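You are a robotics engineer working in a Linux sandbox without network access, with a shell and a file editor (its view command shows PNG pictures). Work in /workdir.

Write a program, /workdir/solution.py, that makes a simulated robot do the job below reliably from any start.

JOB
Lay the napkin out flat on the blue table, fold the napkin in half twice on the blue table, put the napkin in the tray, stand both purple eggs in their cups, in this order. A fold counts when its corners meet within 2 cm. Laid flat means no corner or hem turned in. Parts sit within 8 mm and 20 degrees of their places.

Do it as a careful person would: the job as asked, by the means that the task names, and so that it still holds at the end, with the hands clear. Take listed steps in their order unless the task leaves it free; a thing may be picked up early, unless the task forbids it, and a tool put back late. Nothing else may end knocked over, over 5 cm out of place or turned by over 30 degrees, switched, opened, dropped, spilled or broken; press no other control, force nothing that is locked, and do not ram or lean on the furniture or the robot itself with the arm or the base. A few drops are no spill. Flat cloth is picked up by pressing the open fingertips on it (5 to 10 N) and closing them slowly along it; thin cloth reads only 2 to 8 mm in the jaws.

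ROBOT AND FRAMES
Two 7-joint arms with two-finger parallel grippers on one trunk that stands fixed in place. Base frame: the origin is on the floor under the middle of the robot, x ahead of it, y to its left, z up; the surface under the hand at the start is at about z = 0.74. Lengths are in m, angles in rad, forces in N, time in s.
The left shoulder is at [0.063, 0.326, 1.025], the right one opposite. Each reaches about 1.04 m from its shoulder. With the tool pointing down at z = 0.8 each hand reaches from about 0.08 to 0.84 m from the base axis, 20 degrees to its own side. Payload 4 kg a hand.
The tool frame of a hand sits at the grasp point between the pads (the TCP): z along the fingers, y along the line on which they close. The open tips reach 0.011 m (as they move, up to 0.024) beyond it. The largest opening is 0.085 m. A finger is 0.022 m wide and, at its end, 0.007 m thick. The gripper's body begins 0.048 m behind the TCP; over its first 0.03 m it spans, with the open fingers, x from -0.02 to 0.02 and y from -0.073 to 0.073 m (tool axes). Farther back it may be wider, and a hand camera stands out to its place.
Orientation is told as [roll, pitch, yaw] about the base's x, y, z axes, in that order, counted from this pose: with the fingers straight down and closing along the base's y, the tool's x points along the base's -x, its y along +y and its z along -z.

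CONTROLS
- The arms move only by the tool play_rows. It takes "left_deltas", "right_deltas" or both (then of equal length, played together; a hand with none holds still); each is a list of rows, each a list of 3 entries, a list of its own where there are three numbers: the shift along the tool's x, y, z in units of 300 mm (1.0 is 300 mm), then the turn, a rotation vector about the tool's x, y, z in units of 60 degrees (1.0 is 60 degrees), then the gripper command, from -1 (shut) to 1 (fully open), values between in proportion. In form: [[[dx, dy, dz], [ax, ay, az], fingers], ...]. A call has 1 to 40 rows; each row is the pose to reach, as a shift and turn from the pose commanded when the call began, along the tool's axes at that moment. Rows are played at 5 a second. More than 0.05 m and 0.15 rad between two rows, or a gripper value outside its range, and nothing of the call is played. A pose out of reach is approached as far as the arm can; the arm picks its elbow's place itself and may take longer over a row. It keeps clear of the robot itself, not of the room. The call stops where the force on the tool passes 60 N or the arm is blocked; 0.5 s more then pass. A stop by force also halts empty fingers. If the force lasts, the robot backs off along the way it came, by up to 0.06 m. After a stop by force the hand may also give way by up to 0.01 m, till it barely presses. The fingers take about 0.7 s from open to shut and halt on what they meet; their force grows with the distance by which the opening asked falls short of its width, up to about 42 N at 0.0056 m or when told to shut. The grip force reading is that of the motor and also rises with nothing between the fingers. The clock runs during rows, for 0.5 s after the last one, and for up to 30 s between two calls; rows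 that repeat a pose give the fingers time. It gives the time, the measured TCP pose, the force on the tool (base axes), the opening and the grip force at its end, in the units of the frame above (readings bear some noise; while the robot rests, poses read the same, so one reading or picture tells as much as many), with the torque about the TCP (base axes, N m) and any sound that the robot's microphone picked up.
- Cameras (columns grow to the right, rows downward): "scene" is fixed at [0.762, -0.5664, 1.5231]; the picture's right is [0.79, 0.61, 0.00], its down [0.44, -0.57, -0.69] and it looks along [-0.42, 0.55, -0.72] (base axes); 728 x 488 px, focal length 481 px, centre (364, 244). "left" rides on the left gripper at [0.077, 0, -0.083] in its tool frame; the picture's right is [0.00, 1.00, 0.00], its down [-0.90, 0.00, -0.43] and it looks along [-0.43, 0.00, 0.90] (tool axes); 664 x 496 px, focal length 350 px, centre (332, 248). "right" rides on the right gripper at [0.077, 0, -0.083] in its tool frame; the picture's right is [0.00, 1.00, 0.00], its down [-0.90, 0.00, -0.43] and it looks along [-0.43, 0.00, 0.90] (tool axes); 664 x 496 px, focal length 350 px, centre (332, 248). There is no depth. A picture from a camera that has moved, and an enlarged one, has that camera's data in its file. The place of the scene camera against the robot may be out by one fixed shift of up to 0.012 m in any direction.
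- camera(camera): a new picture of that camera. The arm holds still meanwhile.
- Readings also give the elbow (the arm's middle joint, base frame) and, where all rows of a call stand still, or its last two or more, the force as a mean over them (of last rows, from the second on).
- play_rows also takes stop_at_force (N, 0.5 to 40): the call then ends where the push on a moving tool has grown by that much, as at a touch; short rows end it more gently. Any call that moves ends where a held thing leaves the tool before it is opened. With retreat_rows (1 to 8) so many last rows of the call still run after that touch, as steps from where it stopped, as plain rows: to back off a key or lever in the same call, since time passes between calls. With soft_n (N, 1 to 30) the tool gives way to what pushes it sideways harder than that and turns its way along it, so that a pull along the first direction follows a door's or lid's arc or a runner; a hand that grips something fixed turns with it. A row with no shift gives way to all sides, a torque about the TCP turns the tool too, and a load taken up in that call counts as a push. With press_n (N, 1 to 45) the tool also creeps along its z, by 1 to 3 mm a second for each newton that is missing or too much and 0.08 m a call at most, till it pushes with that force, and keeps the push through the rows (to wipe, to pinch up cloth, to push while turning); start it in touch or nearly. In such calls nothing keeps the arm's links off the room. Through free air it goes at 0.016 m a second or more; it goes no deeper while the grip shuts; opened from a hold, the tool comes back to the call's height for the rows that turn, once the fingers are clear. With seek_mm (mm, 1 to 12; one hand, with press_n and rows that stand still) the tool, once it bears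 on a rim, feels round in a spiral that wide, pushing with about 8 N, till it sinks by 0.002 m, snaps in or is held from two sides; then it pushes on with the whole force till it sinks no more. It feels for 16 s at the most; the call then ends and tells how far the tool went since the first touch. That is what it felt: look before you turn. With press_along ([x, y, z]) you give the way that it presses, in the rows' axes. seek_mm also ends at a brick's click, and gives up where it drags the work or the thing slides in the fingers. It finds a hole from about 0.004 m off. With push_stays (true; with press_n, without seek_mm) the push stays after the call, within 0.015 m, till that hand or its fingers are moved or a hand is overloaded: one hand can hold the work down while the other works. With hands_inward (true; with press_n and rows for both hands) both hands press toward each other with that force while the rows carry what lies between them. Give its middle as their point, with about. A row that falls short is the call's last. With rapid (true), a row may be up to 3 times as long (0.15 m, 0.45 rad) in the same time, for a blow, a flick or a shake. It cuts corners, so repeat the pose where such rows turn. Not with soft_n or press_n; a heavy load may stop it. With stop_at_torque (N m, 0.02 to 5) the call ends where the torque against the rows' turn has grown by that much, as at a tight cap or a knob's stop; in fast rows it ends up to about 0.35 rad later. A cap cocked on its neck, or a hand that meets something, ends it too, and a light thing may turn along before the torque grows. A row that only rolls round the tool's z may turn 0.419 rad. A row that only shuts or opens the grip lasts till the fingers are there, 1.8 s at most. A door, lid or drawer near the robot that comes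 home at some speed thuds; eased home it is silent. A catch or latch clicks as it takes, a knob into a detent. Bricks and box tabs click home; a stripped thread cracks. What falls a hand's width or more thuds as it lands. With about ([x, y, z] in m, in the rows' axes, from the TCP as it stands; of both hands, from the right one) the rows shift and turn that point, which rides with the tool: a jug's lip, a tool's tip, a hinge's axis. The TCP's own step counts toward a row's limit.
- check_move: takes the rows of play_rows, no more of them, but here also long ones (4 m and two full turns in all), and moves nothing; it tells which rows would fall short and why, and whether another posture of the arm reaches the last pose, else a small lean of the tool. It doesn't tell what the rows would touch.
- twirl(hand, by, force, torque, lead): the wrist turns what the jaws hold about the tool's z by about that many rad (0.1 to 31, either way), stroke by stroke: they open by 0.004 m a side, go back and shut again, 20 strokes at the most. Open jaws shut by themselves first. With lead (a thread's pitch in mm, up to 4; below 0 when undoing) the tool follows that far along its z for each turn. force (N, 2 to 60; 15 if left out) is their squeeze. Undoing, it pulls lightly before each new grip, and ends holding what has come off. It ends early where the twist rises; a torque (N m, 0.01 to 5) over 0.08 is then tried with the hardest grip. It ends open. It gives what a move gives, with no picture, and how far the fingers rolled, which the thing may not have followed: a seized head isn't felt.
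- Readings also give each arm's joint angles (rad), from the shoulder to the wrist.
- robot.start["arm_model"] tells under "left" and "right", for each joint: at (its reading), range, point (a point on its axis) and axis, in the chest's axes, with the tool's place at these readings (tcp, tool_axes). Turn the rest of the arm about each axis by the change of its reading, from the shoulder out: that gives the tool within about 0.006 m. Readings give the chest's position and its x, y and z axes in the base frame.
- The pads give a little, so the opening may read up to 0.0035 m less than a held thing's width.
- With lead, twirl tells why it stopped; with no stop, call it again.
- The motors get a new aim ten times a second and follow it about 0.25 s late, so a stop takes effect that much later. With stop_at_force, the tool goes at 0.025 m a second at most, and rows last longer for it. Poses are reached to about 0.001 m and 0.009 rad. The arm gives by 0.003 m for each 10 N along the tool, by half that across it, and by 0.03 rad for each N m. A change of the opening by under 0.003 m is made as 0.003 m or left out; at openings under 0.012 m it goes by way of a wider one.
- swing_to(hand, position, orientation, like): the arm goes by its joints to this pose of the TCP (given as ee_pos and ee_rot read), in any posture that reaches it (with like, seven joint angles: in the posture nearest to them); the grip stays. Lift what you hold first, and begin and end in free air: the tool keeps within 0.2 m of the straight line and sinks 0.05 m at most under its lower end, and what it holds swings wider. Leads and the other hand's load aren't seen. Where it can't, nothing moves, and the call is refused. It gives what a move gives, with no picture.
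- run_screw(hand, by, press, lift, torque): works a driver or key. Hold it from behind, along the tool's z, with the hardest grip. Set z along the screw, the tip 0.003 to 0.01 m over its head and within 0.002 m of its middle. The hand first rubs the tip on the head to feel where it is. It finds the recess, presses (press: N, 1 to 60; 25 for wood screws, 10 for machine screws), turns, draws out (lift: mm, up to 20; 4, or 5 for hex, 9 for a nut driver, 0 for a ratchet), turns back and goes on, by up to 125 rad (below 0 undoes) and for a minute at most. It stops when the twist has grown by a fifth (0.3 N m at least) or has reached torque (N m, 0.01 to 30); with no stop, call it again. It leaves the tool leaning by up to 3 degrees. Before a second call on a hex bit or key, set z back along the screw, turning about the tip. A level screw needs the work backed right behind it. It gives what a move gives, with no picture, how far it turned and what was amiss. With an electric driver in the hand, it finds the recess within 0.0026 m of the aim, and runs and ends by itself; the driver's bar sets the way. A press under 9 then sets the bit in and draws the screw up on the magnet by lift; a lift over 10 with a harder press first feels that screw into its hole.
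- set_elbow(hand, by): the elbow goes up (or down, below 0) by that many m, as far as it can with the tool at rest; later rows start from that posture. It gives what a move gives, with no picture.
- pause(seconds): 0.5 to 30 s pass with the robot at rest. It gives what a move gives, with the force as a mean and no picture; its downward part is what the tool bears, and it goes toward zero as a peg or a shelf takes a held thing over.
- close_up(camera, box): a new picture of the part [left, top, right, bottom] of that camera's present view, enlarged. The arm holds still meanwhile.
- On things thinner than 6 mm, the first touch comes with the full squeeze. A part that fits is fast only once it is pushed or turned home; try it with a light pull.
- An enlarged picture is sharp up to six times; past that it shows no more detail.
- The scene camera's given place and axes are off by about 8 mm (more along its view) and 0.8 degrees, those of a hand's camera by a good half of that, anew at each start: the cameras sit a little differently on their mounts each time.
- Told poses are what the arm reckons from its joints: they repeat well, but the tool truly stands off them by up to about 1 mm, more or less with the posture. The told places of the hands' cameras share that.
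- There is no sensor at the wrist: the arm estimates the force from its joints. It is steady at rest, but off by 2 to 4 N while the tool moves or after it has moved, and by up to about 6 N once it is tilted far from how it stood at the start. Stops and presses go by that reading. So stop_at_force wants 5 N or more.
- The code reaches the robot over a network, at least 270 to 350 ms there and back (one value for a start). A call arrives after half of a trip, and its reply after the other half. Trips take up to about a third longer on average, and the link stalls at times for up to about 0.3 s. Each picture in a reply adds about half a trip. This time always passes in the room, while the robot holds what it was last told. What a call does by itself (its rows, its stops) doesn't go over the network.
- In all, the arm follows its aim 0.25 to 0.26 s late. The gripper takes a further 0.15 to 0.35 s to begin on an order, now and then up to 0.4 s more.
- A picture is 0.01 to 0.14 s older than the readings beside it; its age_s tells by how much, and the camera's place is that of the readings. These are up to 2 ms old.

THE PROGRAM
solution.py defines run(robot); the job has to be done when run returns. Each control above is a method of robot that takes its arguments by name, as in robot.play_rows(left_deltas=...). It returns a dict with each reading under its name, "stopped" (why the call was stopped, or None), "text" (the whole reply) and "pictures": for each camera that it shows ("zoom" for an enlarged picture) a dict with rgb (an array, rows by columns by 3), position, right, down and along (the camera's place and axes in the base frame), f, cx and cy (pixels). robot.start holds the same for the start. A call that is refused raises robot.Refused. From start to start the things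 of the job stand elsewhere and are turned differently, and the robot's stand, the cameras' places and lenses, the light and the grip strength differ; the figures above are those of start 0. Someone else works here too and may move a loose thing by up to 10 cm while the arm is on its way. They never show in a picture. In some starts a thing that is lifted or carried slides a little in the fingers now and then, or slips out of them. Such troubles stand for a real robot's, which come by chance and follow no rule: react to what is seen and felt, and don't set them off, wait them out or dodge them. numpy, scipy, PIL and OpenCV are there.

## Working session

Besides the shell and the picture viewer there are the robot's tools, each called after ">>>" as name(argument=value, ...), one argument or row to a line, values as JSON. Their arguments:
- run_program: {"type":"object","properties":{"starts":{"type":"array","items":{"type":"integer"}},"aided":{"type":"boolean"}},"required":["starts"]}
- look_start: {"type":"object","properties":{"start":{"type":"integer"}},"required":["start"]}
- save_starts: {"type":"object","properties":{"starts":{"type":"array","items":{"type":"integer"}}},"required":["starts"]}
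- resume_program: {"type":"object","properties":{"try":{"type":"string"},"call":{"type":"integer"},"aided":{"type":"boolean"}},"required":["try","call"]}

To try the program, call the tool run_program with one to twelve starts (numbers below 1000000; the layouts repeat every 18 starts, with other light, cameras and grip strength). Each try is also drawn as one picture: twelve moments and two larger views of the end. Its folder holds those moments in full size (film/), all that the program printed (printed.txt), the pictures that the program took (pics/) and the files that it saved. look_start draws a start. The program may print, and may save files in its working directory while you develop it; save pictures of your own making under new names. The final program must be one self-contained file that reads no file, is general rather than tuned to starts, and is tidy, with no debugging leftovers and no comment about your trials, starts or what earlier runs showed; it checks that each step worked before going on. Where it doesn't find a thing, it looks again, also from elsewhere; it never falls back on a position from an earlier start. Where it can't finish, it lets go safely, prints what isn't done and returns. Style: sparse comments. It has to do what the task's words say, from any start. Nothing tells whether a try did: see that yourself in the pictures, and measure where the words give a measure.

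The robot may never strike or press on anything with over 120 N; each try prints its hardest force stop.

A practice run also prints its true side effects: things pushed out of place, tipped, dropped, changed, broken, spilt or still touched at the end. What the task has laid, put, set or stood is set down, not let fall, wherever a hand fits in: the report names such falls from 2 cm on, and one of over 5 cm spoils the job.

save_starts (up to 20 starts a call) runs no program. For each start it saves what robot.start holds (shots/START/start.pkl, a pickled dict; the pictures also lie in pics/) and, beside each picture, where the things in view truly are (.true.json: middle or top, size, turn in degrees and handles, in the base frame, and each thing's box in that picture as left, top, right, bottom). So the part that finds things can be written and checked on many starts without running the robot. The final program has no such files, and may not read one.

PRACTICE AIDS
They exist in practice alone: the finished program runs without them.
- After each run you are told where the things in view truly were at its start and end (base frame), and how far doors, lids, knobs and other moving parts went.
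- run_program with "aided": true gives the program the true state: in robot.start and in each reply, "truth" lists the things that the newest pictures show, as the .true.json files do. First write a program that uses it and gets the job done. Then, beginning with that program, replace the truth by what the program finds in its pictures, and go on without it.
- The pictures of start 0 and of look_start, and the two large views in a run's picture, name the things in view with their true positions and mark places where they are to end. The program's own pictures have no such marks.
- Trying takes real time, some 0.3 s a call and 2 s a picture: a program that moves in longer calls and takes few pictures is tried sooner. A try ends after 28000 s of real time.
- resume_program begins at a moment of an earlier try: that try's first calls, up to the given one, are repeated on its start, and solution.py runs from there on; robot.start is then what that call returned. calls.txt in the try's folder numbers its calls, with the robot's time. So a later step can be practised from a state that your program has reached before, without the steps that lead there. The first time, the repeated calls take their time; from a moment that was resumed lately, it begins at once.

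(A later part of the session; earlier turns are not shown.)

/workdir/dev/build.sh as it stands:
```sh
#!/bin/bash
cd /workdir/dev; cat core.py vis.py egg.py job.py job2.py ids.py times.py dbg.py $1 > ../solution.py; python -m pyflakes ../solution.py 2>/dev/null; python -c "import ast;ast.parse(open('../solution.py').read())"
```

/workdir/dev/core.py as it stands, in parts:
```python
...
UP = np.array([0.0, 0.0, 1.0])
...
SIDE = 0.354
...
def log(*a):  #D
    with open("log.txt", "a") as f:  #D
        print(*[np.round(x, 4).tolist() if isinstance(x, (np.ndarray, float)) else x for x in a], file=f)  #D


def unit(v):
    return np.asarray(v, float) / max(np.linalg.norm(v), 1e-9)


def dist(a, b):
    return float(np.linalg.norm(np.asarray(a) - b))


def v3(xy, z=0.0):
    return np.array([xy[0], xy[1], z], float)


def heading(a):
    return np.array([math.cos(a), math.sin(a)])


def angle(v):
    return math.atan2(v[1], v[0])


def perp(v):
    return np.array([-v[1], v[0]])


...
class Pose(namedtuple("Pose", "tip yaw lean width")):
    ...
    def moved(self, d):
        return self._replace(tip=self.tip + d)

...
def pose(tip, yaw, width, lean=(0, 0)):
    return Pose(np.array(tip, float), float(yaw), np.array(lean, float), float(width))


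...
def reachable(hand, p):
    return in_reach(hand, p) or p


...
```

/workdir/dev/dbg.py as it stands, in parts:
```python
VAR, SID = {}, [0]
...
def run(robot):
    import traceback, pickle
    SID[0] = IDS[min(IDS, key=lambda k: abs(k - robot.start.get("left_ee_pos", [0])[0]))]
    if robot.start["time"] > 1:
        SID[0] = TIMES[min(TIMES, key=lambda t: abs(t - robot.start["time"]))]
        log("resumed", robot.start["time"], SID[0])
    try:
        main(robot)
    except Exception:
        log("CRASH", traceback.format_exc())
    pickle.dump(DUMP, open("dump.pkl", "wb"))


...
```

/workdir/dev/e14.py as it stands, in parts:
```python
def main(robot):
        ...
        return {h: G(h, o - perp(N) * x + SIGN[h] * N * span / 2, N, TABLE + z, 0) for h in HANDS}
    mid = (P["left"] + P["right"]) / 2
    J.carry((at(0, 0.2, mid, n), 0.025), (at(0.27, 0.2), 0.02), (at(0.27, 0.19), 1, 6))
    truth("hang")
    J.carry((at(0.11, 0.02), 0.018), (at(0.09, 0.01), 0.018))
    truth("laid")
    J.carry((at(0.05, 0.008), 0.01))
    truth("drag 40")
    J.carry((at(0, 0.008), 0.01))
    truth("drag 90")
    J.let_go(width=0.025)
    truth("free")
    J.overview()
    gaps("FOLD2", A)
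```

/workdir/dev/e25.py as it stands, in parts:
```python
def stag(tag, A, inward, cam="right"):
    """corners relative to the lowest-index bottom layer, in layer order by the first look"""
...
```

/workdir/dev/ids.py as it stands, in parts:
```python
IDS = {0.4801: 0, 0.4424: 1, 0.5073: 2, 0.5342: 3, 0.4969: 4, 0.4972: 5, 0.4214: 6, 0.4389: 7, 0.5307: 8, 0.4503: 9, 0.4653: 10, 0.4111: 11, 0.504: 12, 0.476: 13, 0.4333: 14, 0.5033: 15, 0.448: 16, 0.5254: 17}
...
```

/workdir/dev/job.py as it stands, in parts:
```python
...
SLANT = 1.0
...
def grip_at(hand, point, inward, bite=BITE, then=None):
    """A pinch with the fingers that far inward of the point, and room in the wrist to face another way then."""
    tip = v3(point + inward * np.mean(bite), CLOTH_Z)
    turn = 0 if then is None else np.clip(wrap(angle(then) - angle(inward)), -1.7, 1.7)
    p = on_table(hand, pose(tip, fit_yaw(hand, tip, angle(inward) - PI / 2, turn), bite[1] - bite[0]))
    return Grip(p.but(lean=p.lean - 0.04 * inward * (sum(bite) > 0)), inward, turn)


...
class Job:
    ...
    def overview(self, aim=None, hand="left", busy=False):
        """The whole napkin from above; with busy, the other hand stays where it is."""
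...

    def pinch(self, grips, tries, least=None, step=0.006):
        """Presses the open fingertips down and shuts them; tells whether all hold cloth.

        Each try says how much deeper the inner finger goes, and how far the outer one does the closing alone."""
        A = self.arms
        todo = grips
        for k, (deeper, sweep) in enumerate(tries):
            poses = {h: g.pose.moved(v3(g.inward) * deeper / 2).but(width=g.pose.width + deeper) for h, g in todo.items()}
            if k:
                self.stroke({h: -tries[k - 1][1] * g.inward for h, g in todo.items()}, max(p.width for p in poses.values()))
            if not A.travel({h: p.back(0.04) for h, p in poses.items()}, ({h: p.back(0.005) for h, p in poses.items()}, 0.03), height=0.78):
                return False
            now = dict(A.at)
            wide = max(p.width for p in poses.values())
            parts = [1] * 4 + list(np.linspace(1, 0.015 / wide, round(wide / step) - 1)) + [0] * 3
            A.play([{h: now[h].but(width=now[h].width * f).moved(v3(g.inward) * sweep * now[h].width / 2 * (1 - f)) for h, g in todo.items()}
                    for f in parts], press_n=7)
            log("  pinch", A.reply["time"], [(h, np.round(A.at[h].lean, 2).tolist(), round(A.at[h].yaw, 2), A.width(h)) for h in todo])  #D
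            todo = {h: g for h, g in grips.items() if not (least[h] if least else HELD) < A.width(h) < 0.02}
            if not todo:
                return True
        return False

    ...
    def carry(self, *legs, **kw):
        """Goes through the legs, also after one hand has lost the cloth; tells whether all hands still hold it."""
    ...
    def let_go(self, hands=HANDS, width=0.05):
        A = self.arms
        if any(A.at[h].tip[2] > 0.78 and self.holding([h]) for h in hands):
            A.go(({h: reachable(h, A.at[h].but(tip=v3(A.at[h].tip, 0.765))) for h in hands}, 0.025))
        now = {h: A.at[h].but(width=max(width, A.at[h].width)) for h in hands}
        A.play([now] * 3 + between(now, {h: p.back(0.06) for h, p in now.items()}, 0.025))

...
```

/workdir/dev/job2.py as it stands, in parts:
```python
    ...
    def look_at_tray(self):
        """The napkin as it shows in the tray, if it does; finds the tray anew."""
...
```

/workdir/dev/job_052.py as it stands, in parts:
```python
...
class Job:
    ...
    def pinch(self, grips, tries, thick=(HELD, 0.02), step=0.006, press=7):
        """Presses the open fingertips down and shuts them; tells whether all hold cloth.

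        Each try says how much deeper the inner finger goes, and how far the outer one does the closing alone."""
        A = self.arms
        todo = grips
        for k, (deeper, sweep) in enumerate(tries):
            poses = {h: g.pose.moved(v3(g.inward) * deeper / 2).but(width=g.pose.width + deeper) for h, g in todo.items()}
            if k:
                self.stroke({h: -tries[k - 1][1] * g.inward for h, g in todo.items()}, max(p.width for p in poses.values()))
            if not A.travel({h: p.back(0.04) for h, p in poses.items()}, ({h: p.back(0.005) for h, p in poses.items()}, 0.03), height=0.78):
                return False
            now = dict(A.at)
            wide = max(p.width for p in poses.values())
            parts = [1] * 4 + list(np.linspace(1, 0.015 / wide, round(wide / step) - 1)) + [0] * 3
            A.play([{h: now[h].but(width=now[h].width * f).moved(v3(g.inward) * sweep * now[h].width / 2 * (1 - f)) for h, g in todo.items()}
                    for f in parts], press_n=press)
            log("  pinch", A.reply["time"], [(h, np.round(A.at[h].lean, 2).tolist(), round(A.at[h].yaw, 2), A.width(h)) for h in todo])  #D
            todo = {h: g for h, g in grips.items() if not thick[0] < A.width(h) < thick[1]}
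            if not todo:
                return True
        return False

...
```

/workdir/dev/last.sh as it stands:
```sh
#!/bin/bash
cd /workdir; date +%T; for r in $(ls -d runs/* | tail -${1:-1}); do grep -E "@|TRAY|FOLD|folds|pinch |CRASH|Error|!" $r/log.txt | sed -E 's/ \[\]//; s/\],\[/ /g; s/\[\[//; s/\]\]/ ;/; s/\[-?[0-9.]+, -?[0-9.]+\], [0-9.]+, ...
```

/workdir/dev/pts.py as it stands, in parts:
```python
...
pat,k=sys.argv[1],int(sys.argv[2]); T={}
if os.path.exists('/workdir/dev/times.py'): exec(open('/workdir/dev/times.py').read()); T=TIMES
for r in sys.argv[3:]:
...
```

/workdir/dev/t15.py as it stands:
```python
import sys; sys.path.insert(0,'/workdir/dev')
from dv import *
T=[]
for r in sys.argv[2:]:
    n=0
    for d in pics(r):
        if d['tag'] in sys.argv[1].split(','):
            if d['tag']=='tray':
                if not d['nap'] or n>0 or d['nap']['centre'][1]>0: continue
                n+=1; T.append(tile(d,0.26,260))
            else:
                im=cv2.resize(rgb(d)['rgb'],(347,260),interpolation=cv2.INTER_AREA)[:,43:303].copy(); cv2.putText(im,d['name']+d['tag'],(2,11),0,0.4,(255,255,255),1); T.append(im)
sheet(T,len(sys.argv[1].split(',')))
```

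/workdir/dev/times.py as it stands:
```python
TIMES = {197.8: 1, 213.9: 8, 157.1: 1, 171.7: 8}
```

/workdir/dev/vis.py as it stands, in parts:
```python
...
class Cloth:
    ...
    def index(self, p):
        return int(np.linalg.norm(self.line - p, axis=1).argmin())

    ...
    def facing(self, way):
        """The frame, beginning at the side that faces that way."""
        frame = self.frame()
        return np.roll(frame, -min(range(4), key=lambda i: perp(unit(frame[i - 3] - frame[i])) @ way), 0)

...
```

```bash
cd /workdir; cat dev/dv.py; python dev/t15.py tray,tray,tray runs/057_start{18,20,25,27,28,29}
```

```text
import pickle, json, glob, os, sys
from PIL import Image
_d=os.path.dirname(os.path.abspath(__file__))
exec(open(_d+'/core.py').read()); exec(open(_d+'/vis.py').read())
def pics(run):
    D=pickle.load(open(f'{run}/dump.pkl','rb')); fs=sorted(glob.glob(f'{run}/pics/*_zoom.png'))
    if len(fs)!=len(D): fs=fs[-len(D):]
    for d,f in zip(D,fs):
        p={k:(np.array(v) if isinstance(v,list) else v) for k,v in json.load(open(f[:-3]+'json')).items()}
        p['open']=d['open']; d['file']=f; d['pic']=corrected(p,d['mount']); d['nap']=nap({'truth':d['truth'] or []})
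        d['name']=os.path.basename(run.rstrip('/')).replace('start','s')+f" t{d['time']:.0f}"
        yield d
def rgb(d):
    d['pic']['rgb']=np.array(Image.open(d['file']).convert('RGB')); return d['pic']
def tile(d,span,px,centre=None,marks=True):
    pic=rgb(d); T=d['nap']
    c=np.array(centre if centre is not None else T['centre'][:2] if T else onto(pic,[332,248],TABLE))
    pl=Plan(pic,c-span/2,c+span/2+span/px,0.741,span/px); im=np.ascontiguousarray(pl.rgb[:px,:px][::-1,::-1].clip(0,255).astype('u1'))
    if T and marks:
        for j,q in enumerate(T['own_corners']):
            rc=(np.array(q[:2])-pl.lo)/pl.res; P=(int(px-1-rc[1]),int(px-1-rc[0]))
            cv2.circle(im,P,2,(255,0,0),-1); cv2.putText(im,f"{j}",(P[0]+3,P[1]),0,0.4,(255,0,0),1)
    cv2.putText(im,d['name']+(f" {T['lies_open']}" if T else '')+' '+d['tag'],(2,11),0,0.4,(255,255,255),1)
    return im
def sheet(tiles,cols,out='/workdir/w/m.png'):
    tiles=list(tiles)
    while len(tiles)%cols: tiles.append(tiles[0]*0)
    Image.fromarray(np.vstack([np.hstack(tiles[i:i+cols]) for i in range(0,len(tiles),cols)])).save(out)
def high(d): return d['pic']['position'][2]>1.2 and d['time']>73
if __name__=='__main__':
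    cols,span,px=int(sys.argv[1]),float(sys.argv[2]),int(sys.argv[3]); cond=sys.argv[4]
    sheet([tile(d,span,px) for r in sys.argv[5:] for d in pics(r) if eval(cond,globals(),dict(d=d,t=d['time'],tag=d['tag']))][:60],cols)
```

View /workdir/w/m.png

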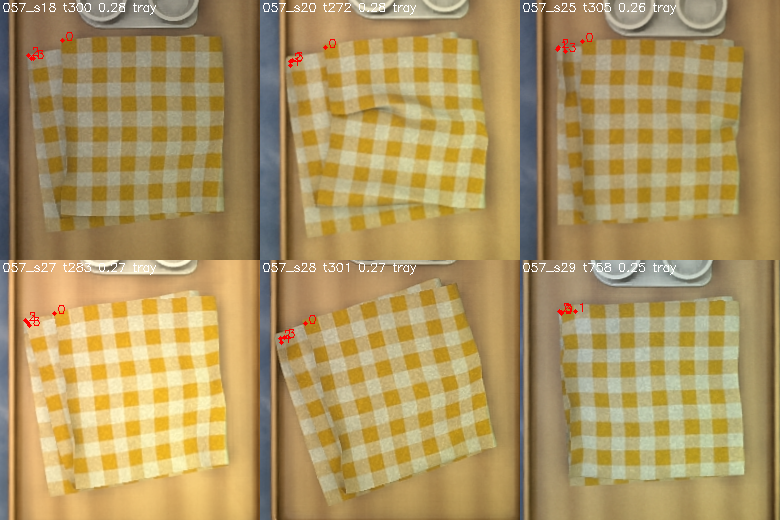

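```bash
cd /workdir; head -c 1500 dev/stag.txt; for r in $(ls -d runs/* | tail -60); do n=$(grep -c "@t\." $r/log.txt 2>/dev/null); if [ "$n" != 0 ]; then echo "== $r $(grep VAR $r/log.txt | cut -c1-60)"; grep -E "@t\.|TRAY" $r/log.txt | sed -E 's/ \[\]//; s/\],\[/ /g; s/\[\[//; s/\]\]/ ;/' | head -5 | cut -c1-100; fi; done | head -90
```

```text
def stag(tag, A, inward, cam="right"):
    """corners relative to the lowest-index bottom layer, in layer order by the first look"""
    TAG[0] = tag
    A.shot(cam)
    T = nap(A.seen)
    if T:
        c = np.array(T["own_corners"])
        o = c[np.argmin(c[:, 2])] if not VAR.get("o") else c[VAR["o"][0]]
        VAR.setdefault("o", [int(np.argmin(c[:, 2]))])
        q = np.stack([(c - o)[:, :2] @ inward, (c - o)[:, :2] @ perp(inward), c[:, 2] - o[2]], 1)
        log("  @" + tag, str(np.round(q * 1000).astype(int).tolist()).replace(" ", ""), round(1000 * max(dist(p, q) for p in c for q in c)), [A.width(h) for h in HANDS if A.width(h) < 0.02])


== runs/052_start11 VAR {'limit': 290, 'inset': 0.016, 'wide': 0.068, 'par': 0}
  @t.start 203,-64,1 178,-84,1 180,-83,8 168,-93,1 ;
  @t.pinched 204,-63,1 178,-82,1 181,-83,7 169,-92,1 ; [0.0067]
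  @t.laid 104,-79,6 69,-95,7 66,-97,13 77,-101,6 ; [0.0029]
  @t.free 102,-78,6 68,-94,8 64,-95,14 76,-100,6 ;
TRAY 266.1 open 0.27 top 0.767 z [6, 8, 14, 6] d01,12,23,30,02,13 [38, 7, 15, 34, 42, 10] [1, -4] [2
== runs/052_start15 VAR {'limit': 290, 'inset': 0.016, 'wide': 0.085, 'par': 1}
  @t.start 175,-58,1 165,-88,7 183,-78,1 179,-30,3 ;
  @t.pinched 184,-60,1 180,-90,7 197,-75,1 184,-29,3 ; [0.0024]
  @t.laid 98,-57,6 82,-81,13 115,-69,6 105,-26,9 ; [0.0019]
  @t.free 98,-58,6 83,-80,12 113,-71,6 106,-27,9 ;
TRAY 317.2 open 0.26 top 0.774 z [6, 12, 6, 9] d01,12,23,30,02,13 [27, 32, 45, 32, 20, 58] [-9, 30] 
== runs/052_start2 VAR {'limit': 290, 'inset': 0.016, 'wide': 0.068, 'par': 1}
  @t.start 175,-82,1 183,-68,10 188,-79,8 187,-80,4 ;
  @t.pinched 163,-83,1 166,-69,10 172,-81,4 172,-81,2 ; [0.0027]
  @t.laid 90,-64,6 78,-64,19 97,-68,12 97,-67,7 ; [0.0024]
  @t.free 95,-65,6 81,-67,17 103,-66,14 102,-66,8 ;
TRAY 348.8 open 0.24 top 0.773 z [6, 17, 14, 8] d01,12,23,30,02,13 [18, 22, 6, 7, 11, 23] [-1, 22] [
== runs/052_start3 VAR {'limit': 290, 'inset': 0.03, 'wide': 0.085, 'par': 1}
  @t.start 128,65,1 213,145,1 187,-69,1 176,-106,1 ;
  @t.pinched 116,56,1 180,150,1 169,-68,2 163,-110,1 ; [0.0032]
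  @t.laid 151,42,27 132,87,27 65,-36,14 81,-39,8 ; [0.0032]
  @t.free 150,42,29 132,88,30 63,-33,14 80,-35,8 ;
TRAY 271.8 open 0.28 top 0.783 z [29, 30, 14, 8] d01,12,23,30,02,13 [49, 140, 18, 106, 116, 135] [12
== runs/052_start4 VAR {'limit': 290, 'inset': 0.016, 'wide': 0.085, 'par': 0}
  @t.start 188,-63,12 172,-61,7 165,-71,5 184,-71,3 ;
  @t.pinched 187,-65,11 173,-63,6 165,-73,5 183,-72,1 ; [0.006]
  @t.laid 96,-66,19 76,-65,11 66,-75,9 97,-71,9 ; [0.0029]
  @t.free 93,-67,18 66,-66,13 47,-80,7 93,-72,8 ;
TRAY 340.7 open 0.28 top 0.774 z [18, 13, 7, 8] d01,12,23,30,02,13 [27, 24, 47, 11, 49, 28] [14, -19
== runs/052_start5 VAR {'limit': 290, 'inset': 0.03, 'wide': 0.068, 'par': 0}
  @t.start 198,-71,1 182,-80,2 181,-82,4 175,-83,1 ;
  @t.pinched 200,-73,1 185,-82,2 176,-88,4 178,-86,1 ; [0.0068]
  @t.laid 94,-81,7 79,-90,7 66,-97,8 81,-91,6 ; [0.0025]
  @t.free 93,-81,7 74,-90,7 53,-97,8 80,-91,6 ;
TRAY 221.0 open 0.27 top 0.767 z [7, 7, 8, 6] d01,12,23,30,02,13 [21, 22, 28, 16, 43, 6] [7, -21] [1
== runs/052_start8 VAR {'limit': 290, 'inset': 0.016, 'wide': 0.085, 'par': 1}
  @t.start 198,-57,2 174,-90,1 177,-94,7 174,-73,0 ;
  @t.pinched 193,-57,2 166,-88,1 155,-92,5 169,-73,1 ; [0.008]
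  @t.laid 106,-40,8 83,-72,6 65,-82,11 93,-59,6 ; [0.0029]
  @t.free 103,-38,7 83,-69,6 67,-77,16 91,-57,6 ;
TRAY 223.0 open 0.21 top 0.782 z [7, 6, 16, 6] d01,12,23,30,02,13 [37, 20, 33, 22, 54, 14] [8, -16] 
== runs/052_start9 VAR {'limit': 290, 'inset': 0.03, 'wide': 0.085, 'par': 1}
  @t.start 192,-56,1 192,-57,2 178,-77,8 171,-65,1 ;
  @t.pinched 189,-64,1 189,-65,2 168,-87,9 166,-76,1 ; [0.0041]
  @t.laid 106,-49,6 106,-50,7 82,-72,13 83,-64,6 ; [0.002]
  @t.free 107,-50,6 108,-50,7 88,-72,13 84,-64,6 ;
TRAY 276.6 open 0.26 top 0.78 z [6, 7, 13, 6] d01,12,23,30,02,13 [1, 30, 11, 27, 30, 28] [22, -20] [
== runs/053_start1 VAR {'limit': 620, 'wide': 0.07, 'redo': False, 'jumble': Tr
  @t.start 156,-84,17 165,-79,1 169,-83,4 166,-85,11 ;
  @t.pinched 143,-85,14 160,-78,1 165,-82,4 160,-83,12 ; [0.0076]
  @t.laid 72,-68,19 100,-53,6 100,-58,8 91,-60,16 ; [0.0057]
TRAY 243.7 gap 36 open 0.26 true off [-8.0, 0.0] seen [-8.0, -0.0]
TRAY 256.6 gap 36 open 0.26 true off [-5.0, 0.0] seen [-5.0, 1.0]
== runs/053_start11 VAR {'limit': 620, 'wide': 0.07, 'redo': False, 'jumble': Tr
  @t.start 159,-80,18 164,-73,1 167,-77,3 166,-82,10 ;
  @t.pinched 133,-79,17 152,-74,1 155,-78,3 149,-81,11 ; [0.0029]
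  @t.laid 72,-48,21 99,-39,6 101,-43,9 91,-41,17 ; [0.0029]
TRAY 275.4 gap 30 open 0.23 true off [-8.0, -8.0] seen [-7.0, 1.0]
TRAY 288.4 gap 29 open 0.23 true off [-8.0, -8.0] seen [-7.0, -1.0]
== runs/053_start8 VAR {'limit': 620, 'wide': 0.07, 'redo': False, 'jumble': Tr
  @t.start 163,-84,11 163,-76,1 171,-77,8 168,-79,13 ;
  @t.pinched 144,-84,10 158,-75,1 166,-76,9 159,-75,15 ; [0.0035]
  @t.laid 79,-57,14 99,-45,6 101,-45,14 93,-45,20 ; [0.0035]
TRAY 255.4 gap 21 open 0.25 true off [-14.0, 3.0] seen [-15.0, 1.0]
TRAY 269.8 gap 22 open 0.25 true off [-12.0, 3.0] seen [-12.0, 1.0]
== runs/054_start8 
  @t.pinched 1,-8,10 0,0,0 8,-2,6 4,-3,12 ; 13 [0.0019]
  @t.laid 0,-9,9 0,0,0 5,-3,6 2,-4,9 ; 13 [0.0019]
TRAY 242.8 gap 13 open 0.26 true off [1.0, 1.0] seen [0.0, -1.0]
```

```bash
cd /workdir; python - <<'EOF'
import glob,re
for r in sorted(glob.glob('runs/05[0-9]_*')):
    L=open(r+'/log.txt').read().split('\n'); cyc=[]; last=None; n=0; out=[]
    for l in L:
        if l.startswith('CYCLE'): cyc.append(l.split()[1]); last=None; fresh=True
        if l.startswith('  pinch'): last=re.findall(r", (0\.\d+)\)",l)
        if l.startswith('FOLD') and cyc and last:
            out.append(f"{len(cyc)}c {' '.join(cyc[-2:])} {[round(float(x)*1000,1) for x in last]} {l.split('gap')[1]}"); cyc=[]
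    if out: print(r[5:].replace('start',''),' || '.join(out))
EOF
python dev/dv.py 4 0.5 250 "tag in ('folded',) or (tag=='pressed' and d['nap']['lies_open']>0.97)" runs/057_start24 runs/057_start19 runs/057_start21
```

```text
Traceback (most recent call last):
  File "<stdin>", line 8, in <module>
IndexError: list index out of range
```

View /workdir/w/m.png

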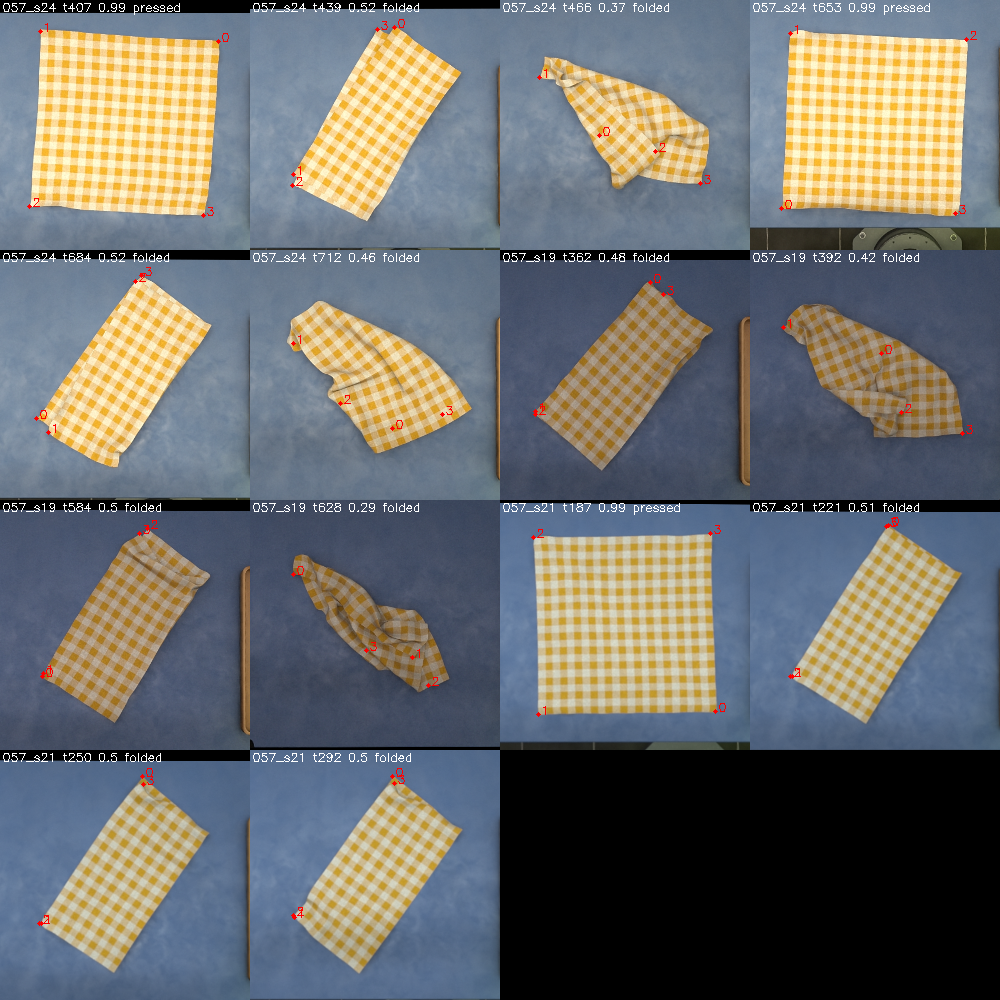

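```bash
cd /workdir; python - <<'EOF'
import glob,re
for r in sorted(glob.glob('runs/05[237]_*')):
    L=open(r+'/log.txt').read().split('\n'); cyc=[]; last=None; n=0; out=[]
    for l in L:
        if l.startswith('CYCLE'): cyc.append(l.split()[1]); last=None
        if l.startswith('  pinch'): last=re.findall(r", (0\.\d+)\)",l)
        if l.startswith('FOLD') and cyc and last:
            out.append(f"{len(cyc)}c {' '.join(cyc[-2:])} {[round(float(x)*1000,1) for x in last]} {l.split('open')[1][:5]} {l.split('gap')[-1][-9:] if 'gap' in l else l[-40:]}"); cyc=[]
    if out: print(r[5:].replace('start',''),' || '.join(out))
EOF
grep -E "calib|^tray" runs/057_start24/log.txt; grep -B4 -A1 -E "pinch (417|663)" runs/057_start24/log.txt | cut -c1-200
```

```text
052_11 2c w1 w-1 [1.9, 1.9]  0.51 53, 9, 356, 9, 361, 348] [-5, 7] [-4, 3]
052_15 3c w-1 w1T [1.9, 1.9]  0.51 356, 27, 365, 351] [-25, -28] [-20, -18]
052_2 3c w-1T w-1 [2.4, 2.0]  0.51 6, 13, 359, 3, 356, 358] [6, 11] [2, -2]
052_3 1c w1 [2.1, 2.1]  0.51  11, 357, 13, 366, 345] [-9, 7] [-5, 10]
052_4 4c w1 w1 [2.1, 2.1]  0.51 [353, 4, 355, 6, 354, 353] [1, 4] [3, 4]
052_5 1c w1 [2.1, 2.1]  0.51 57, 8, 356, 8, 362, 351] [-2, 7] [-6, 2]
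052_8 1c w1 [1.9, 1.9]  0.51 56, 8, 356, 6, 361, 352] [-1, 6] [-3, 3]
052_9 1c w1 [2.0, 2.0]  0.51 356, 7, 355, 4, 358, 352] [0, 5] [-4, 1]
053_1 1c w1 [3.6, 2.1]  0.51  [5, 8]
053_11 2c w1 w-1 [1.9, 1.9]  0.51  [7, 7]
053_13 5c w-1T w-1 [6.8, 2.0]  0.51  [19, 52]
053_15 6c w-1 w-1T [1.9, 4.8]  0.51  [11, 11]
053_16 3c w-1T w-1 [2.0, 2.0]  0.51  [1, 10]
053_2 2c w1 w-1 [2.0, 2.0]  0.51  [5, 5]
053_3 1c w1 [2.4, 2.1]  0.51  [4, 5] || 8c w1 w1 [7.3, 2.1]  0.37  320
053_4 3c w1 w-1 [2.1, 2.1]  0.52  [5, 7]
053_5 1c w1 [2.1, 2.1]  0.5   [7, 7]
053_6 2c w1 w-1 [2.0, 2.0]  0.51  [4, 4] || 5c w-1 w1T [2.0, 2.0]  0.51  [26, 49]
053_8 2c w1 w1 [1.9, 1.9]  0.51  [8, 11]
053_9 8c w-1 w1 [2.0, 2.0]  0.5   [5, 11]
057_18 1c w1 [1.9, 1.9]  0.51  [5, 6]
057_19 6c w1 w-1 [4.0, 4.4]  0.48  [7, 35] || 3c w-1 w1 [11.2, 2.0]  0.5   [7, 19]
057_20 1c w1 [2.0, 2.0]  0.51  [6, 6]
057_21 2c w1 w-1 [2.0, 2.0]  0.51  [3, 6]
057_22 2c w1 w-1 [3.6, 2.1]  0.51  [5, 7]
057_23 1c w1 [2.1, 7.3]  0.47 [42, 259] || 5c w1 w-1T [2.1, 5.2]  0.51  [3, 14]
057_24 5c w-1 w1T [1.9, 1.9]  0.52  [22, 34] || 3c w-1 w1T [1.7, 1.9]  0.52  [19, 36]
057_25 1c w1 [10.4, 2.0]  0.51  [2, 5]
057_26 2c w1 w1 [2.1, 6.7]  0.48 [39, 264] || 2c w1 w-1 [2.1, 2.1]  0.5   [15, 15]
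057_27 1c w1 [2.0, 2.0]  0.51  [4, 7]
057_28 1c w1 [1.9, 1.9]  0.51  [5, 7]
057_29 2c w1 w-1 [2.1, 2.1]  0.51  [6, 15] || 6c w1 w-1T [2.1, 2.1]  0.49  [9, 18]
calib 73.8 [-0.0081, -0.0049, -0.0012, -0.0015, 0.0008, -0.0083] [0.0052, 0.001, -0.0027, 0.0022, -0.0007, -0.0039] [[0.6256, -0.1966], [0.6256, -0.2648]] 1.6357
tray [0.502, -0.232] [1.0, 0.0]
overview 382.1 0.98 top 0.752 [341, 354, 352, 348] z [8, 12, 4, 3] area 0.999  c1k1:0.96(5,2) c0k2:0.95(4,-3) c2k0:0.95(1,-1) c3k1:0.74(1,0)
  square 0.9993 0.3469 [9, 1, 1, 0] 0.0067
overview 407.1 0.99 top 0.752 [349, 357, 352, 348] z [3, 10, 3, 1] area 1.006  c0k2:0.96(3,-1) c1k1:0.95(4,2) c2k0:0.94(0,-1) c3k1:0.89(1,-1)
  square 1.0058 0.3516 [7, 2, 0, 0] 0.0057
  pinch 417.6 [('left', [0.0, -0.0], 1.5, 0.0019), ('right', [-0.0, 0.0], 4.64, 0.0019)]
overview 439.2 0.52 top 0.755 [34, 358, 22, 355] z [7, 10, 4, 9] area 0.524  c0k2:0.95(-90,-135) c2k0:0.84(-72,-149) c3k1:0.82(3,0) c0k2:0.78(3,-2) c2k1:-0.21(-1,-5)
--
  square 0.9948 0.3473 [6, 2, 6, 0] 0.0052
  square 0.9948 0.3473 [6, 2, 6, 0] 0.0052
overview 652.8 0.99 top 0.754 [347, 349, 351, 347] z [5, 4, 2, 14] area 1.003  c2k0:0.97(0,-2) c0k2:0.94(-2,0) c3k1:0.87(-4,-5) c1k1:0.84(5,0)
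  square 1.0032 0.3506 [5, 2, 5, 1] 0.0034
  pinch 663.7 [('left', [0.0, 0.0], 1.52, 0.0017), ('right', [-0.01, 0.0], 4.66, 0.0019)]
overview 684.5 0.52 top 0.757 [354, 36, 349, 19] z [3, 2, 9, 1] area 0.521  c3k1:0.95(-99,-139) c1k1:0.88(-71,-138) c0k2:0.78(1,1) c3k0:0.32(0,1)
```

```bash
cd /workdir; sed -n '/^FOLD 220/,/^CYCLE/p' runs/057_start26/log.txt | cut -c1-220; grep -n "" runs/057_start26/calls.txt | sed -n 56,80p | cut -c1-150; python dev/dv.py 4 0.6 250 "215<t<400" runs/057_start26
```

```text
FOLD 220.9 open 0.48 gap [39, 264]
  folds 1 [162.0, 268.0, 118.0, 371.0] [False, False]
REDO 220.9
  pinch 252.5 [('left', [-0.01, 0.0], 3.46, 0.0296)]
  pinch 309.6 [('left', [-0.0, 0.0], 3.46, 0.0393)]
   ! 336.8 stopped in row 10 (left hand): the held thing left the tool; the commanded pose is now the measured one
  pinch 375.6 [('left', [-0.0, -0.0], 3.45, 0.0336)]
overview 383.1 0.48 top 0.785 [301, 272, 37, 296] z [3, 2, 6, 2] area 0.486  c0k2:0.93(-2,0) c3k1:0.90(1,1)
CYCLE w1 0.242 [0.5654, 0.3649] - [0.6679, 0.12] S
56:56 136.2 s close_up
57:57 140.7 s play_rows
58:58 142.7 s play_rows
59:59 146.3 s play_rows
60:60 147.4 s play_rows
61:61 151.8 s play_rows
62:62 155.4 s play_rows
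63:63 157.2 s play_rows
64:64 161.6 s play_rows
65:65 161.8 s close_up
66:66 167.9 s play_rows
67:67 170.7 s play_rows
68:68 172.5 s play_rows
69:69 173.8 s play_rows
70:70 178.6 s play_rows
71:71 180.4 s play_rows
72:72 182.3 s play_rows
73:73 186.1 s play_rows
74:74 186.4 s close_up
75:75 191.1 s play_rows
76:76 200.9 s play_rows
77:77 202.5 s play_rows
78:78 209.1 s play_rows
79:79 211.3 s play_rows
80:80 214.9 s play_rows
```

View /workdir/w/m.png

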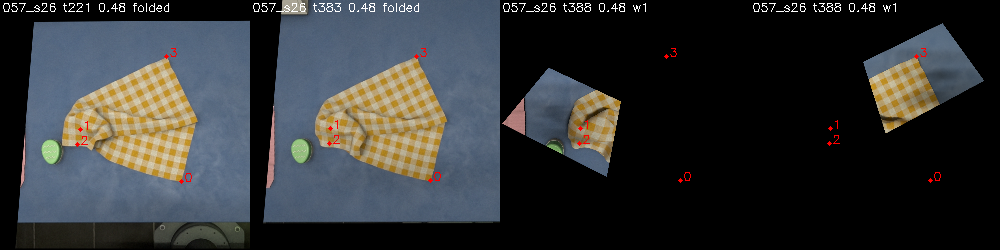

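```bash
cd /workdir; ls runs/057_start26 runs/057_start26/film; sed -n 81,100p runs/057_start26/calls.txt | tr '\n' ';'; python - <<'EOF'
from PIL import Image
import glob
f=sorted(glob.glob('/workdir/runs/057_start26/film/*'))
ims=[Image.open(x) for x in f]
print(ims[0].size)
W=Image.new('RGB',(1000,340))
for i,k in enumerate((5,6)):
    W.paste(ims[k].resize((500,340)),(500*i,0))
W.save('/workdir/w/m.png')
EOF
```

```text
runs/057_start26:
calls.txt
dump.pkl
film
film.png
log.txt
pics
printed.txt
solution.py

runs/057_start26/film:
00_0s.png
01_27s.png
02_48s.png
03_74s.png
04_104s.png
05_141s.png
06_171s.png
07_215s.png
08_337s.png
09_453s.png
10_539s.png
11_635s.png
81 219.3 s play_rows;82 220.9 s play_rows;83 221.2 s close_up;84 225.3 s play_rows;85 252.5 s play_rows;86 280.6 s play_rows;87 282.4 s play_rows;88 309.6 s play_rows;89 336.8 s play_rows;90 338.4 s play_rows;91 375.6 s play_rows;92 378.9 s play_rows;93 383.1 s play_rows;94 383.3 s close_up;95 387.9 s play_rows;96 388.2 s close_up;97 388.7 s close_up;98 391.2 s play_rows;99 394.6 s play_rows;100 403.6 s play_rows;(640, 400)
```

View /workdir/w/m.png

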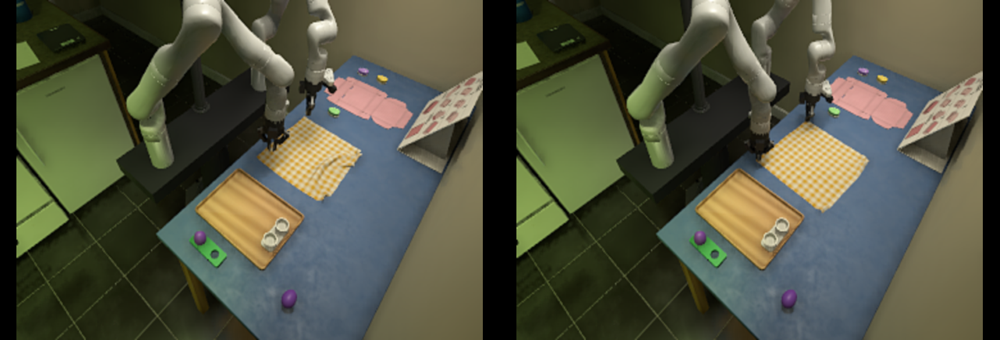

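```bash
cd /workdir; python - <<'EOF'
from PIL import Image
im=Image.open('/workdir/runs/057_start26/film/08_337s.png').crop((300,60,520,240)).resize((660,540),Image.LANCZOS)
im.save('/workdir/w/m.png')
EOF
```

```text
(no output)
```

View /workdir/w/m.png

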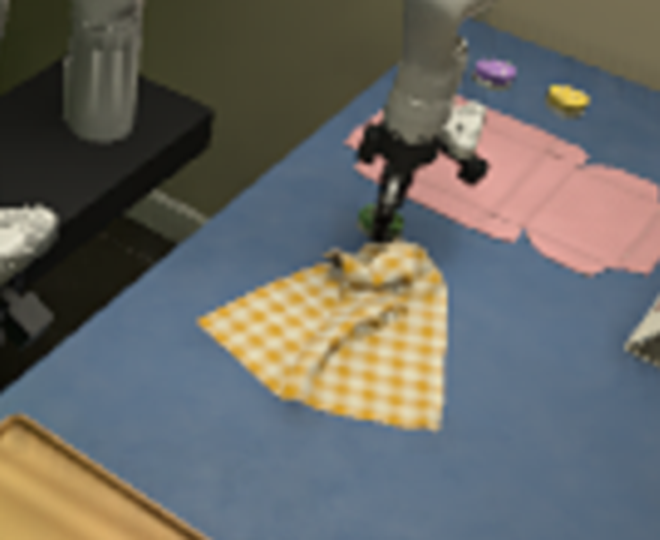

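```bash
cd /workdir/dev; cat > mkres.py <<'EOF'
"""writes times.py: calibrations of resumable runs, by the robot times of their calls"""
import sys,re,json,glob
out={}
for r in sys.argv[1:]:
    L=open(r+'/log.txt').read()
    m=re.search(r'^calib \S+ (\[.*?\]) (\[.*?\]) (\[\[.*\]\])',L,re.M); t=re.search(r'^tray (\[.*?\]) (\[.*?\])',L,re.M)
    cal=[json.loads(x) for x in m.groups()+t.groups()]
    calls=[l.split() for l in open(r+'/calls.txt') if l[0].isdigit()]
    pts=[]
    for f in re.findall(r'^FOLD (\S+) open (\S+) gap (.*)|^overview (\S+) (0\.9[7-9]|1\.0)',L,re.M):
        T=float(f[0] or f[3]); c=next(c for c in calls if abs(float(c[1])-T)<0.06)
        out[float(c[1])]=cal; pts.append(f"{c[0]}@{T:.0f}:{f[1] or 'flat'}")
    print(r.split('/')[-1],*pts)
open('/workdir/dev/times.py','w').write('CAL = '+repr(out)+'\n')
EOF
python mkres.py ../runs/057_*
python - <<'EOF'
s=open('dbg.py').read()
a=s.index('    SID[0] = IDS'); b=s.index('    try:\n        main')
s=s[:a]+s[b:]
s+='''

def resumed(robot):
    J = Job(robot); A = J.arms
    t = min(CAL, key=lambda t: abs(t - robot.start["time"]))
    log("resumed", robot.start["time"], t)
    l, r, J.cups, J.tray, J.tray_way = map(np.array, CAL[t])
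    A.mount, J.edge = {"left": l, "right": r}, J.tray[0] - 0.195
    J.site = np.array([max(J.edge + 0.04, 0.31) + SIDE / 2, J.tray[1] + 0.38])
    return J, A


'''+open('stag.txt').read()
open('dbg.py','w').write(s)
EOF
cat > e27.py <<'EOF'


def main(robot):
    J, A = resumed(robot)
    cloth = J.overview()
    f = cloth.facing(-heading(SLANT))
    inward = unit(f[3] - f[1])
    stag("start", A, inward, "left")
    point = f[1] + P["in"] * inward
    pull = unit(J.tray_way - perp(J.tray_way))
    grip = grip_at("right", point, perp(inward), (-P["w"] / 2, P["w"] / 2), perp(-pull))
    J.pinch({"right": grip}, [(0, 0)], step=0.006)
    stag("t.pinched", A, inward, "left")
    lead = dist(point, f.mean(0))
    end = J.tray + lead * pull

    def at(xy, z, turn):
        return {"right": reachable("right", pose(v3(xy, z), grip.pose.yaw + grip.turn + turn, 0))}

    def tray(x, y):
        return J.tray + x * J.tray_way + y * perp(J.tray_way)

    J.carry(({"right": A.at["right"].moved(0.02 * UP)}, 0.012), (at(tray(-0.03, 0.2), 0.765, -0.8), 0.012, 6), (at(tray(-0.04, 0.16), 0.79, -0.8), 0.015),
            (at(tray(-0.045, 0.05), 0.79, -0.8), 0.015), (at(tray(-0.035, -0.02), 0.775, -0.4), 0.015), (at(end - 0.03 * J.tray_way + (0, 0.012), 0.76, 0.1), 0.015), (at(end, 0.751, 0), 0.01))
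    stag("t.laid", A, -pull)
    J.let_go(["right"], 0.04)
    J.look_at_tray()
    stag("end", A, -pull)


P = {"in": 0.02, "w": 0.066}
EOF
./build.sh e27.py
```

```text
057_start18 53@133:flat 62@156:flat 71@189:0.51 90@231:0.27 102@266:0.27
057_start19 111@301:flat 120@326:flat 129@362:0.48 199@584:0.5
057_start20 53@132:flat 62@155:flat 71@192:0.51 90@235:0.27
057_start21 55@139:flat 64@164:flat 73@187:flat 82@221:0.51 92@250:0.5 198@579:flat
057_start22 55@141:flat 64@167:flat 73@191:flat 82@228:0.51 101@271:0.27 111@297:0.27 121@325:0.26 131@356:0.27
057_start23 44@109:flat 53@133:flat 62@170:0.47 100@287:flat 109@312:flat 111@314:flat 134@381:flat 136@383:flat 145@407:flat 147@409:flat 183@515:flat 192@542:flat 201@566:flat 203@568:flat 212@612:0.51 231@655:0.26
057_start24 87@247:flat 134@382:flat 143@407:flat 152@439:0.52 191@561:flat 200@586:flat 214@628:flat 223@653:flat 232@684:0.52
057_start25 62@162:flat 71@196:0.51 90@240:0.26 103@282:0.26
057_start26 64@162:flat 73@186:flat 82@221:0.48 143@541:0.5 153@569:0.48
057_start27 53@138:flat 62@163:flat 71@201:0.51 90@244:0.27
057_start28 53@134:flat 62@158:flat 71@195:0.51 90@235:0.27 102@268:0.27
057_start29 65@170:flat 74@196:flat 83@227:0.51 102@269:0.27 114@302:0.27 124@331:0.27 213@600:flat 222@623:flat 231@654:0.49 241@682:0.48 263@735:0.26
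```

>>> resume_program(
  try="057_start18",
  call=90,
  aided=true,
)

```text
start 18: the program ran to its end; ended at 265 s after 14 calls; force stops 0; side effects: none; picture: runs/058_start18/film.png
truly, at the start (base frame, m): napkin middle [0.569, 0.157, 0.756], its own corners [[0.532, 0.148, 0.741], [0.465, 0.186, 0.754], [0.565, 0.277, 0.741], [0.7, 0.075, 0.741]], 31% lying open; blue table top [0.597, 0.298, 0.74], turned 90.0 degrees; breakfast tray top [0.452, -0.18, 0.745], turned -90.0 degrees; purple egg middle [0.382, -0.395, 0.775], turned 90.0 degrees; purple egg middle [0.45, -0.395, 0.775], turned 90.0 degrees; double egg cup middle [0.575, -0.18, 0.76], turned 90.0 degrees; tray middle [0.452, -0.18, 0.75], turned -90.0 degrees; drying stand middle [0.416, -0.395, 0.747], turned 180.0 degrees; green iced cake middle [0.417, 0.5, 0.752], turned -175.0 degrees
truly, at the end (base frame, m): napkin middle [0.461, -0.173, 0.749], its own corners [[0.391, -0.077, 0.755], [0.386, -0.08, 0.746], [0.382, -0.08, 0.746], [0.386, -0.08, 0.749]], 25% lying open; blue table top [0.597, 0.298, 0.74], turned 90.0 degrees; breakfast tray top [0.452, -0.18, 0.745], turned -90.0 degrees; purple egg middle [0.382, -0.395, 0.775], turned 90.0 degrees; purple egg middle [0.45, -0.395, 0.775], turned 90.0 degrees; green iced cake middle [0.417, 0.5, 0.752], turned -175.0 degrees; pink cake box right lid wing middle [0.624, 0.602, 0.741], turned to 0.0 degrees (shut 90.0, open 0.0)
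truly, parts that move: pink cake box right lid wing turns from 90 (shut) to 0 (open) degrees: 0 at the start, 0 to 0 on the way, 0 at the end
```

>>> resume_program(
  try="057_start27",
  call=90,
  aided=true,
)

```text
start 27: the program ran to its end; ended at 290 s after 14 calls; force stops 0; side effects: none; picture: runs/059_start27/film.png
truly, at the start (base frame, m): napkin middle [0.484, 0.236, 0.755], its own corners [[0.448, 0.221, 0.741], [0.393, 0.289, 0.745], [0.506, 0.329, 0.741], [0.594, 0.114, 0.741]], 32% lying open; blue table top [0.547, 0.398, 0.74], turned 90.0 degrees; breakfast tray top [0.402, -0.08, 0.745], turned -90.0 degrees; purple egg middle [0.264, -0.277, 0.761], turned 26.0 degrees; purple egg middle [0.595, -0.292, 0.761], turned 42.0 degrees; double egg cup middle [0.525, -0.08, 0.76], turned 90.0 degrees; tray middle [0.402, -0.08, 0.75], turned -90.0 degrees; green iced cake middle [0.367, 0.6, 0.752], turned -175.0 degrees; drying stand middle [0.437, -0.265, 0.747], turned -180.0 degrees; pink cake box right back ear middle [0.488, 0.692, 0.741], turned to 0.0 degrees (shut 90.0, open 0.0); pink cake box right lid wing middle [0.574, 0.702, 0.741], turned to 0.0 degrees (shut 90.0, open 0.0); pink cake box right side middle [0.4, 0.692, 0.741], turned to 0.0 degrees (shut 90.0, open 0.0); pink cake box right front ear middle [0.31, 0.692, 0.741], turned to -0.0 degrees (shut 90.0, open 0.0); pink cake box lid middle [0.572, 0.8, 0.741], turned to -0.0 degrees (shut 90.0, open 0.0); pink cake box back wall middle [0.489, 0.8, 0.741], turned to -0.0 degrees (shut 90.0, open 0.0); pink cake box lid flap middle [0.65, 0.8, 0.741], turned to 0.0 degrees (shut 90.0, open 0.0)
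truly, at the end (base frame, m): napkin middle [0.41, -0.072, 0.748], its own corners [[0.345, 0.018, 0.752], [0.335, 0.028, 0.746], [0.335, 0.027, 0.747], [0.34, 0.02, 0.751]], 26% lying open; blue table top [0.547, 0.398, 0.74], turned 90.0 degrees; breakfast tray top [0.402, -0.08, 0.745], turned -90.0 degrees; purple egg middle [0.264, -0.277, 0.761], turned 26.0 degrees; purple egg middle [0.595, -0.292, 0.761], turned 42.0 degrees; green iced cake middle [0.367, 0.6, 0.752], turned -175.0 degrees; pink cake box right side middle [0.4, 0.692, 0.741], turned to 0.0 degrees (shut 90.0, open 0.0); pink cake box right back ear middle [0.488, 0.692, 0.741], turned to 0.0 degrees (shut 90.0, open 0.0); pink cake box right front ear middle [0.31, 0.692, 0.741], turned to -0.0 degrees (shut 90.0, open 0.0); pink cake box middle [0.4, 0.8, 0.741], turned -90.0 degrees; pink cake box right lid wing middle [0.574, 0.702, 0.741], turned to 0.0 degrees (shut 90.0, open 0.0); pink cake box back wall middle [0.489, 0.8, 0.741], turned to -0.0 degrees (shut 90.0, open 0.0); pink cake box front wall middle [0.312, 0.8, 0.741], turned to -0.0 degrees (shut 90.0, open 0.0); pink cake box wall top middle [0.287, 0.8, 0.741], turned to -0.0 degrees (shut 90.0, open 0.0); pink cake box lid middle [0.572, 0.8, 0.741], turned to -0.0 degrees (shut 90.0, open 0.0); pink cake box inner wall middle [0.263, 0.8, 0.741], turned to 0.0 degrees (shut 90.0, open 0.0)
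truly, parts that move: pink cake box right back ear turns from 90 (shut) to 0 (open) degrees: 0 at the start, 0 to 0 on the way, 0 at the end; pink cake box right lid wing turns from 90 (shut) to 0 (open) degrees: 0 at the start, 0 to 0 on the way, 0 at the end; pink cake box right side turns from 90 (shut) to 0 (open) degrees: 0 at the start, 0 to 0 on the way, 0 at the end; pink cake box right front ear turns from 90 (shut) to 0 (open) degrees: -0 at the start, -0 to -0 on the way, -0 at the end; pink cake box lid turns from 90 (shut) to 0 (open) degrees: -0 at the start, -0 to -0 on the way, -0 at the end; pink cake box back wall turns from 90 (shut) to 0 (open) degrees: -0 at the start, -0 to -0 on the way, -0 at the end; pink cake box lid flap turns from 90 (shut) to 0 (open) degrees: 0 at the start, 0 to 0 on the way, 0 at the end; pink cake box front wall turns from 90 (shut) to 0 (open) degrees: -0 at the start, -0 to -0 on the way, -0 at the end
```

```bash
cd /workdir; dev/last.sh 2; ls -ld --time-style=full-iso runs/05[89]* | cut -c30-; python dev/t15.py t.pinched,t.laid,tray runs/058* runs/059*
```

```text
20:05:36
  @start 5,-6,9 0,0,0 7,2,0 7,-2,3 ; 12
  pinch 243.9 [('right', 0.0024)]
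  @t.pinched 4,-8,11 0,0,0 6,2,0 5,-2,5 ; 15 [0.0024]
  @t.laid -2,-5,10 0,0,0 2,4,0 0,0,4 ; 14 [0.0024]
TRAY 263.9 gap 13 open 0.25 true off [9.0, 7.0] seen [11.0, 8.0]
  @end -1,-6,9 0,0,0 3,3,0 0,0,3 ; 13
  @start -1,-1,6 0,0,0 6,-1,1 2,1,5 ; 9
  pinch 267.5 [('right', 0.004)]
  @t.pinched -4,-2,8 0,0,0 6,2,1 1,1,6 ; 12 [0.004]
  @t.laid -14,0,7 0,0,0 -1,1,1 -9,2,6 ; 16 [0.0036]
TRAY 288.2 gap 15 open 0.26 true off [8.0, 8.0] seen [7.0, 7.0]
  @end -14,0,6 0,0,0 -1,1,1 -9,2,5 ; 15
 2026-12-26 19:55:12.006846688 +0000 runs/058_start18
 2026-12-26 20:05:34.490818733 +0000 runs/059_start27
```

View /workdir/w/m.png

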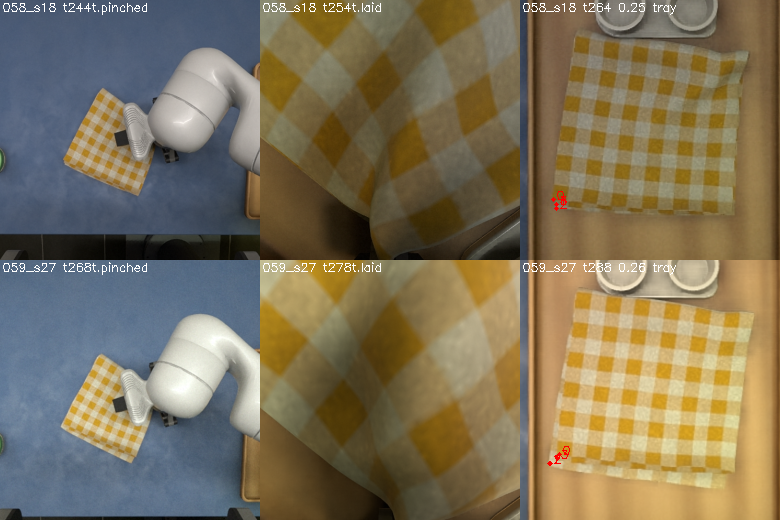

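```bash
cd /workdir/dev; python - <<'EOF'
s=open('job.py').read()
s=s.replace("def pinch(self, grips, tries, least=None, step=0.006):","def pinch(self, grips, tries, least=None, step=0.006, press=7):").replace("for f in parts], press_n=7)","for f in parts], press_n=press)")
open('job.py','w').write(s)
s=open('e27.py').read()
s=s.replace("step=0.006)","press=4)").replace('"in": 0.02, "w": 0.066','"in": 0.012, "w": 0.052')
s=s.replace("end = J.tray + lead * pull","end = J.tray + lead * heading(angle(pull) - 0.08) - 0.002 * J.tray_way")
s=s.replace("tray(-0.035, -0.02), 0.775, -0.4","tray(-0.045, -0.035), 0.775, -0.4").replace("(0, 0.012)","(0, 0.008)")
open('e27.py','w').write(s)
EOF
./build.sh e27.py
```

```text
(no output)
```

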